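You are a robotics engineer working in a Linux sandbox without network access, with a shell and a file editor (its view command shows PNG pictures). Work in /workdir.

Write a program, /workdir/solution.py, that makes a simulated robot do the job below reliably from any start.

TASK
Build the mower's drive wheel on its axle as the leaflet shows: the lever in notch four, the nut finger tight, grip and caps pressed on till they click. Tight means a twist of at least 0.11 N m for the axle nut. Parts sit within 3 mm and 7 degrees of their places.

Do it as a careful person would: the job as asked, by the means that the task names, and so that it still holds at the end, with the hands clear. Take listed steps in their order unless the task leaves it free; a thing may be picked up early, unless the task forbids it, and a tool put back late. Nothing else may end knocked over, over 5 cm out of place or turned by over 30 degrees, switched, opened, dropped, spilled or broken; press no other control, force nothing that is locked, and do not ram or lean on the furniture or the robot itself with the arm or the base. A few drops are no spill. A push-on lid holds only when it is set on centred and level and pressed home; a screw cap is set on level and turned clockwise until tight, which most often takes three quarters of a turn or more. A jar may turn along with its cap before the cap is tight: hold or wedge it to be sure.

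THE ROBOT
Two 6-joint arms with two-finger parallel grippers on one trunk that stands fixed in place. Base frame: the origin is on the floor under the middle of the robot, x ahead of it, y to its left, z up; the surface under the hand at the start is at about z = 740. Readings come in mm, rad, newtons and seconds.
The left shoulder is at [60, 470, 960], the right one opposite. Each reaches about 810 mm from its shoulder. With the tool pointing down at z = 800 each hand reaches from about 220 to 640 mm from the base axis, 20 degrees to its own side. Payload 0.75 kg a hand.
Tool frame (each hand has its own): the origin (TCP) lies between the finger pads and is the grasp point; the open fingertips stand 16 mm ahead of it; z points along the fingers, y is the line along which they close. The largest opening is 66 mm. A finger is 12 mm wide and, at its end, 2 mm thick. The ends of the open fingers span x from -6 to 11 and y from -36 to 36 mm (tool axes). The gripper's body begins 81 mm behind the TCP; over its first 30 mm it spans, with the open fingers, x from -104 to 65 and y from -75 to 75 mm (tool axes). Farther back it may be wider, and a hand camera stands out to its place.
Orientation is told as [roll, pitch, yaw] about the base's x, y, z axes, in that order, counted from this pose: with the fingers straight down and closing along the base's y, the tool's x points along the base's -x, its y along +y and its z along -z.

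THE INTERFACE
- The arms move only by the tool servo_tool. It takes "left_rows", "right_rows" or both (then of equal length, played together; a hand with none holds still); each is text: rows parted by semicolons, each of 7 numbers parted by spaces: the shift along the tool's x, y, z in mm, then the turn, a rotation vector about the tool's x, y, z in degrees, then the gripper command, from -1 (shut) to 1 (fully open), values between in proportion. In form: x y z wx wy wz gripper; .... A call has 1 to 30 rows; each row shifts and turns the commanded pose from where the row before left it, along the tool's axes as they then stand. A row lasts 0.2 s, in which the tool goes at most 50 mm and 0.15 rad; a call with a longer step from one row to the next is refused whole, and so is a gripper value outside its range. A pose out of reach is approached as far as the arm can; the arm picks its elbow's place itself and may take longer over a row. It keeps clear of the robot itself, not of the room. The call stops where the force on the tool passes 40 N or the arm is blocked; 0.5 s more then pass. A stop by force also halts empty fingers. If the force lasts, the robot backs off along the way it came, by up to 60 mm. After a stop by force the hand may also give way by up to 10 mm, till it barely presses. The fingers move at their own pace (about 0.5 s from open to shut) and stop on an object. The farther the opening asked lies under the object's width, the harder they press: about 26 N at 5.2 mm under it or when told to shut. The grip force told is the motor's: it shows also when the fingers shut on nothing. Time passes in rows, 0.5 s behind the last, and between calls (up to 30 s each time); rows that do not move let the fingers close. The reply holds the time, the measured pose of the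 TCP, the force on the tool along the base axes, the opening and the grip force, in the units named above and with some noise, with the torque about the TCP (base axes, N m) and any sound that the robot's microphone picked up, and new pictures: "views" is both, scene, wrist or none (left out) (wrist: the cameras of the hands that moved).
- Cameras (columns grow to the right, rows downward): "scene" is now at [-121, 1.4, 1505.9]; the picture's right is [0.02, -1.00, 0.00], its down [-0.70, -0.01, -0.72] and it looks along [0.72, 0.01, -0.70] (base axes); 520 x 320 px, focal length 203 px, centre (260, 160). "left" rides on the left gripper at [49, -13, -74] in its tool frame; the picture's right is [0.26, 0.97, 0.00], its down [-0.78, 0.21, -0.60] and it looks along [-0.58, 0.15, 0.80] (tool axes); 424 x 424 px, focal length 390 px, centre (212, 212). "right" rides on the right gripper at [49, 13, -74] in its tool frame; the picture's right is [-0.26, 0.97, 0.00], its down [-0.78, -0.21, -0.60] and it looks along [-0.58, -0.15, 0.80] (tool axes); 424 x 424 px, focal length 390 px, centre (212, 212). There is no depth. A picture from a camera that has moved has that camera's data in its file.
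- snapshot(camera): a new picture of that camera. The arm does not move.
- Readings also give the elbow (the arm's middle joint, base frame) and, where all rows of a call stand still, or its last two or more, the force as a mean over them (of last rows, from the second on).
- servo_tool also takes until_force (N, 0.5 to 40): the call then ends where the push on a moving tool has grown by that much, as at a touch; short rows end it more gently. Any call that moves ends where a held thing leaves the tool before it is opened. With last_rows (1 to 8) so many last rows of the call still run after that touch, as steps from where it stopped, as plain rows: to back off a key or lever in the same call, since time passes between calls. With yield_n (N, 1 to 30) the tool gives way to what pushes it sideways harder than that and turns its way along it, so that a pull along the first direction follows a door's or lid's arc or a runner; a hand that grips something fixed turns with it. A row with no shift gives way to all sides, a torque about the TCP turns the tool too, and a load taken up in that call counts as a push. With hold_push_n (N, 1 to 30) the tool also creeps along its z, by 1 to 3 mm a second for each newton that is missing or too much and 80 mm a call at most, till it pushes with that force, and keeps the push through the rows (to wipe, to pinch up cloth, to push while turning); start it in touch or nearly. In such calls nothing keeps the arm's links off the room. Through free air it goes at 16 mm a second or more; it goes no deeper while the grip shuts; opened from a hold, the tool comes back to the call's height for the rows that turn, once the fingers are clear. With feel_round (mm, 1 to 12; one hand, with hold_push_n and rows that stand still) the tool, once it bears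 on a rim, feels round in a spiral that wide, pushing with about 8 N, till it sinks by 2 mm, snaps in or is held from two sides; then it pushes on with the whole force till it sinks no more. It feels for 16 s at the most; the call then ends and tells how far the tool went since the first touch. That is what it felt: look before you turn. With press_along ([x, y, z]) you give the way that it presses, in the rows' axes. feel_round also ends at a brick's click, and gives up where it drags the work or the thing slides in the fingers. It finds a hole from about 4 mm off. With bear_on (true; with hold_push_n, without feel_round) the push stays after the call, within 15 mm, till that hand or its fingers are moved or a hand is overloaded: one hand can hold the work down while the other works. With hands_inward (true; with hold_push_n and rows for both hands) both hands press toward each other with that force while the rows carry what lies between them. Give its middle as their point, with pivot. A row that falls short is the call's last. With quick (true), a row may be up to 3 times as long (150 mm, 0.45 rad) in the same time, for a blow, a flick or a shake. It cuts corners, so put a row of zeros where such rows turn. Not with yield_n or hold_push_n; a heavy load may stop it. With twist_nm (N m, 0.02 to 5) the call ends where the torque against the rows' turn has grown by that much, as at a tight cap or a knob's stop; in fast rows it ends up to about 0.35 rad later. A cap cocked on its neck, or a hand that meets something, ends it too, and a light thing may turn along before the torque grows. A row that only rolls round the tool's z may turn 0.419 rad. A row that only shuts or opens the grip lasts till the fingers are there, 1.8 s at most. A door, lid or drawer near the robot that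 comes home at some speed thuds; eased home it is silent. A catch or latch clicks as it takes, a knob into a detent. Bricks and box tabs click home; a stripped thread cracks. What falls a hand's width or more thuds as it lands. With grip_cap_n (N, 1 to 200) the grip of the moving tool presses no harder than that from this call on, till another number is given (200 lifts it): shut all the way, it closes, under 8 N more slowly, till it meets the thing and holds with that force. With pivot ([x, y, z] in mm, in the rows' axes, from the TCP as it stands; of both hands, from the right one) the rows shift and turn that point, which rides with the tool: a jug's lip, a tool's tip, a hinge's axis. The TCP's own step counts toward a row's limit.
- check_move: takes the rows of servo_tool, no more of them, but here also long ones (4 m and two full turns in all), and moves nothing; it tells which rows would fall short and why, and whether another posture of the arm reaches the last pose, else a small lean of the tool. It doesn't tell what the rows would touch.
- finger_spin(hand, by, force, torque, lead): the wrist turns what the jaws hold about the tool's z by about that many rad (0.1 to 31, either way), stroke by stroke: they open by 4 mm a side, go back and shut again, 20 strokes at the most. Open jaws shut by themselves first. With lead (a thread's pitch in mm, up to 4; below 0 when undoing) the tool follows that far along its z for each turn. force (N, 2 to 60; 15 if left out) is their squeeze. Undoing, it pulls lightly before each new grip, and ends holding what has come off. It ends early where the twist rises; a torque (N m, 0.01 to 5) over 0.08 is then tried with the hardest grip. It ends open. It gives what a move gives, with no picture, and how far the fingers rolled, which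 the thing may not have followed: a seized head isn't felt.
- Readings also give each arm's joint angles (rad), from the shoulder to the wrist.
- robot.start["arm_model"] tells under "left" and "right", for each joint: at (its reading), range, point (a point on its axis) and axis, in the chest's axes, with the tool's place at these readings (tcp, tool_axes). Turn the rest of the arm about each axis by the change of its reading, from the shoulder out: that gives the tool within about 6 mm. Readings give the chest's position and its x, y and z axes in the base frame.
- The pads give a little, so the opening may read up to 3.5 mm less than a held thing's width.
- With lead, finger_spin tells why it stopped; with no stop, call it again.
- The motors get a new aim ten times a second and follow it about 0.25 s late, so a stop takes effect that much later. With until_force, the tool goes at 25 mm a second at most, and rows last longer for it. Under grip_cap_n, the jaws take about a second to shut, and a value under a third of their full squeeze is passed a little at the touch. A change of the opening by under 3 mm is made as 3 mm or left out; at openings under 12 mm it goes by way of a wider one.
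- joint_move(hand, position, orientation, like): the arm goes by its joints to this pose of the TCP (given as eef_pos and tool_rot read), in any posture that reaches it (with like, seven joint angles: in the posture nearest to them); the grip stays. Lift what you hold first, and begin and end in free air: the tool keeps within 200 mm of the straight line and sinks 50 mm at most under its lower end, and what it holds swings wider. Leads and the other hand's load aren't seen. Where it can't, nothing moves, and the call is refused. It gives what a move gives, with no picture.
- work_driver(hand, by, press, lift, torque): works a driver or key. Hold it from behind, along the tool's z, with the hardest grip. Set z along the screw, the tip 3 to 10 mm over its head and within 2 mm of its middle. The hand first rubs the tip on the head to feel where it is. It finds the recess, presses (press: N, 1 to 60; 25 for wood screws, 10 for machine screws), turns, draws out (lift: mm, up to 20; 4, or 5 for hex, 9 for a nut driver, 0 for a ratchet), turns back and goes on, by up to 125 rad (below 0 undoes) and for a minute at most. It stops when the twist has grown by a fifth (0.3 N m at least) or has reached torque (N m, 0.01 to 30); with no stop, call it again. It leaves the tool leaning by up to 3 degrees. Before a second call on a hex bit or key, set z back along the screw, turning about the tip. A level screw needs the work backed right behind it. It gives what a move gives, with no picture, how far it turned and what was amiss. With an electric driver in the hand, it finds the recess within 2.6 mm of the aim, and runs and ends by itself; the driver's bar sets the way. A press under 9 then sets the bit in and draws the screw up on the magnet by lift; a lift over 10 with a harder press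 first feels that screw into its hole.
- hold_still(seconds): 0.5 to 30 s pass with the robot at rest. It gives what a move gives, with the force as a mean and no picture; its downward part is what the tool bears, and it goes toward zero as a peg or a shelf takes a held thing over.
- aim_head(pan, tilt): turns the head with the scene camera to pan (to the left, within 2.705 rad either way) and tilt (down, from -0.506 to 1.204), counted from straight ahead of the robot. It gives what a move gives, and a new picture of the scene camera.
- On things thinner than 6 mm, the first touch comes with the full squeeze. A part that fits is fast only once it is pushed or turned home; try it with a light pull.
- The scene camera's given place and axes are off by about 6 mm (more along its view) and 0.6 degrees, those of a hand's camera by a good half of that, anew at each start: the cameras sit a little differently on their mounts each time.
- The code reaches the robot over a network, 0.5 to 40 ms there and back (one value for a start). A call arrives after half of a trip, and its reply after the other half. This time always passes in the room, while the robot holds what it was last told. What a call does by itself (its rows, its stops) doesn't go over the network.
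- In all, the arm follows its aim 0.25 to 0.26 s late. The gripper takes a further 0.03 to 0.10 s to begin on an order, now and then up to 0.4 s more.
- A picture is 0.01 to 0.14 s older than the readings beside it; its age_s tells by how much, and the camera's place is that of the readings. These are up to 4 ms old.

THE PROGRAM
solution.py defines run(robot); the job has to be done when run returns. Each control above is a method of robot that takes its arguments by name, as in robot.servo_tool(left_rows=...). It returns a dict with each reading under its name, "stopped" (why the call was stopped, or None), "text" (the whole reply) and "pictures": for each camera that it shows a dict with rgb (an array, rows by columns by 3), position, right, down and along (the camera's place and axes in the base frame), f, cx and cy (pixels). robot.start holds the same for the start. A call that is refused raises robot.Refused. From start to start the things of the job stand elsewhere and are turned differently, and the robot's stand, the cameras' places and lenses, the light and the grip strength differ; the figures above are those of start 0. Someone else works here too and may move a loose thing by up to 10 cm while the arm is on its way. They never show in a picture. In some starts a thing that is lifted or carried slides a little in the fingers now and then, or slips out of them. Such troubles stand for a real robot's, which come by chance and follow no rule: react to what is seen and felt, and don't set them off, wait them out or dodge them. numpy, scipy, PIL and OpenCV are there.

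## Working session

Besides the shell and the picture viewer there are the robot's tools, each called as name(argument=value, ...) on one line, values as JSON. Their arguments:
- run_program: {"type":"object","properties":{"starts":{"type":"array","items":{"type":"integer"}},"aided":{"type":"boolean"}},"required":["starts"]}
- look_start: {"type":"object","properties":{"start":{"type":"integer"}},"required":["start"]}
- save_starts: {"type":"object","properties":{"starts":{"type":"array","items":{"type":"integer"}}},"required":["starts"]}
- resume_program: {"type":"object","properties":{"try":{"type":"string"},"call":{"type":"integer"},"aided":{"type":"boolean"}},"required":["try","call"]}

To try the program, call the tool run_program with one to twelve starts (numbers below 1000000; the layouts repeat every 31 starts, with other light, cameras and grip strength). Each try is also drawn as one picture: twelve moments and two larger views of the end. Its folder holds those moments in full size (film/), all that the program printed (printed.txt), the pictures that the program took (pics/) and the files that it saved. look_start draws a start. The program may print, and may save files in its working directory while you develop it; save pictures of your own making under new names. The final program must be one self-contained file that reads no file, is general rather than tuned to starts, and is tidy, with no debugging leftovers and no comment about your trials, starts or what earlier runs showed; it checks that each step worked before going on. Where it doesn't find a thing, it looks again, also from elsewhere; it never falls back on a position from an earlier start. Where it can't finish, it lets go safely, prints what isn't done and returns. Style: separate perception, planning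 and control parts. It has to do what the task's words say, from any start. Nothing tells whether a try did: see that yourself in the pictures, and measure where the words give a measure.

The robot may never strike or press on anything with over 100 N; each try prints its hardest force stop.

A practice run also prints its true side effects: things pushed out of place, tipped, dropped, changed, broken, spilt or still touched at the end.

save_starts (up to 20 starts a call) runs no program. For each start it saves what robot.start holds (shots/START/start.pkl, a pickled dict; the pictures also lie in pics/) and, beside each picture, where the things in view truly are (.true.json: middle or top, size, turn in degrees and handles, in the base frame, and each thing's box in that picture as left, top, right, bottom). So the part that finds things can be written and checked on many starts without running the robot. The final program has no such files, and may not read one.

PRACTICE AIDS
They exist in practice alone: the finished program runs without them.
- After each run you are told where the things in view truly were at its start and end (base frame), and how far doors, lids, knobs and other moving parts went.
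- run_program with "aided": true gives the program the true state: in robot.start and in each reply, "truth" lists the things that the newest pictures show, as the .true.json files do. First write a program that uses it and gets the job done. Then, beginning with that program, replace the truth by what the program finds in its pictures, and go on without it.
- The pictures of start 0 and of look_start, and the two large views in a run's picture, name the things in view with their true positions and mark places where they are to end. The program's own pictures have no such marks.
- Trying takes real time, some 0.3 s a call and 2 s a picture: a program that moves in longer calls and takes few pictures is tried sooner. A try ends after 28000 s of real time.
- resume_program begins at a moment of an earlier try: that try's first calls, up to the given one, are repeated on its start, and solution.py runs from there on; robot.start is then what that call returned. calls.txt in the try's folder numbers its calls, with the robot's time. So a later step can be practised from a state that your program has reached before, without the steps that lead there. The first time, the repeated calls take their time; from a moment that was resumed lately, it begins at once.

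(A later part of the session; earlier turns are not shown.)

View /workdir/runs/055_start279/film.png

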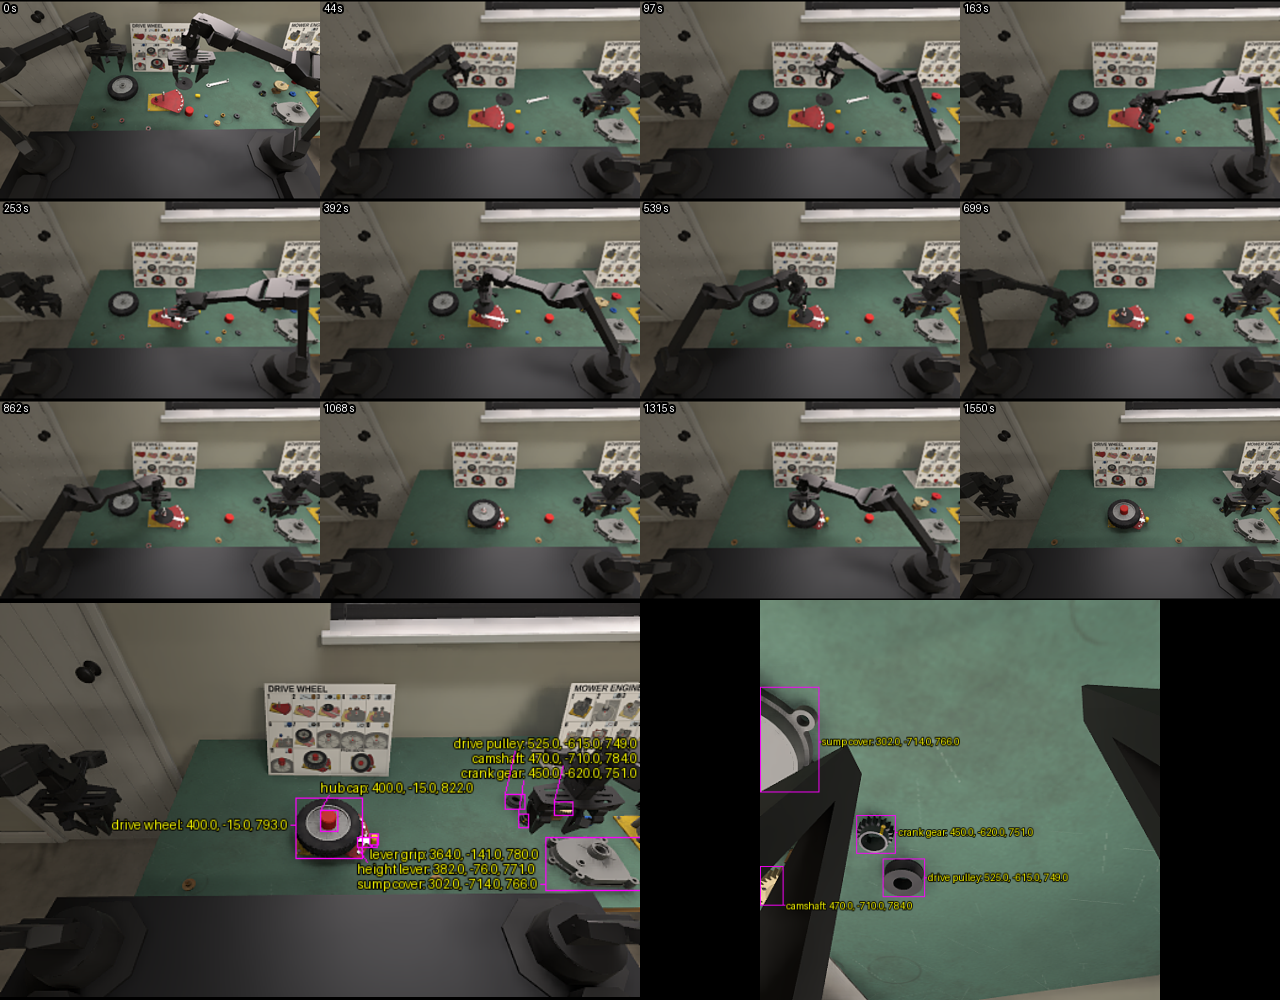

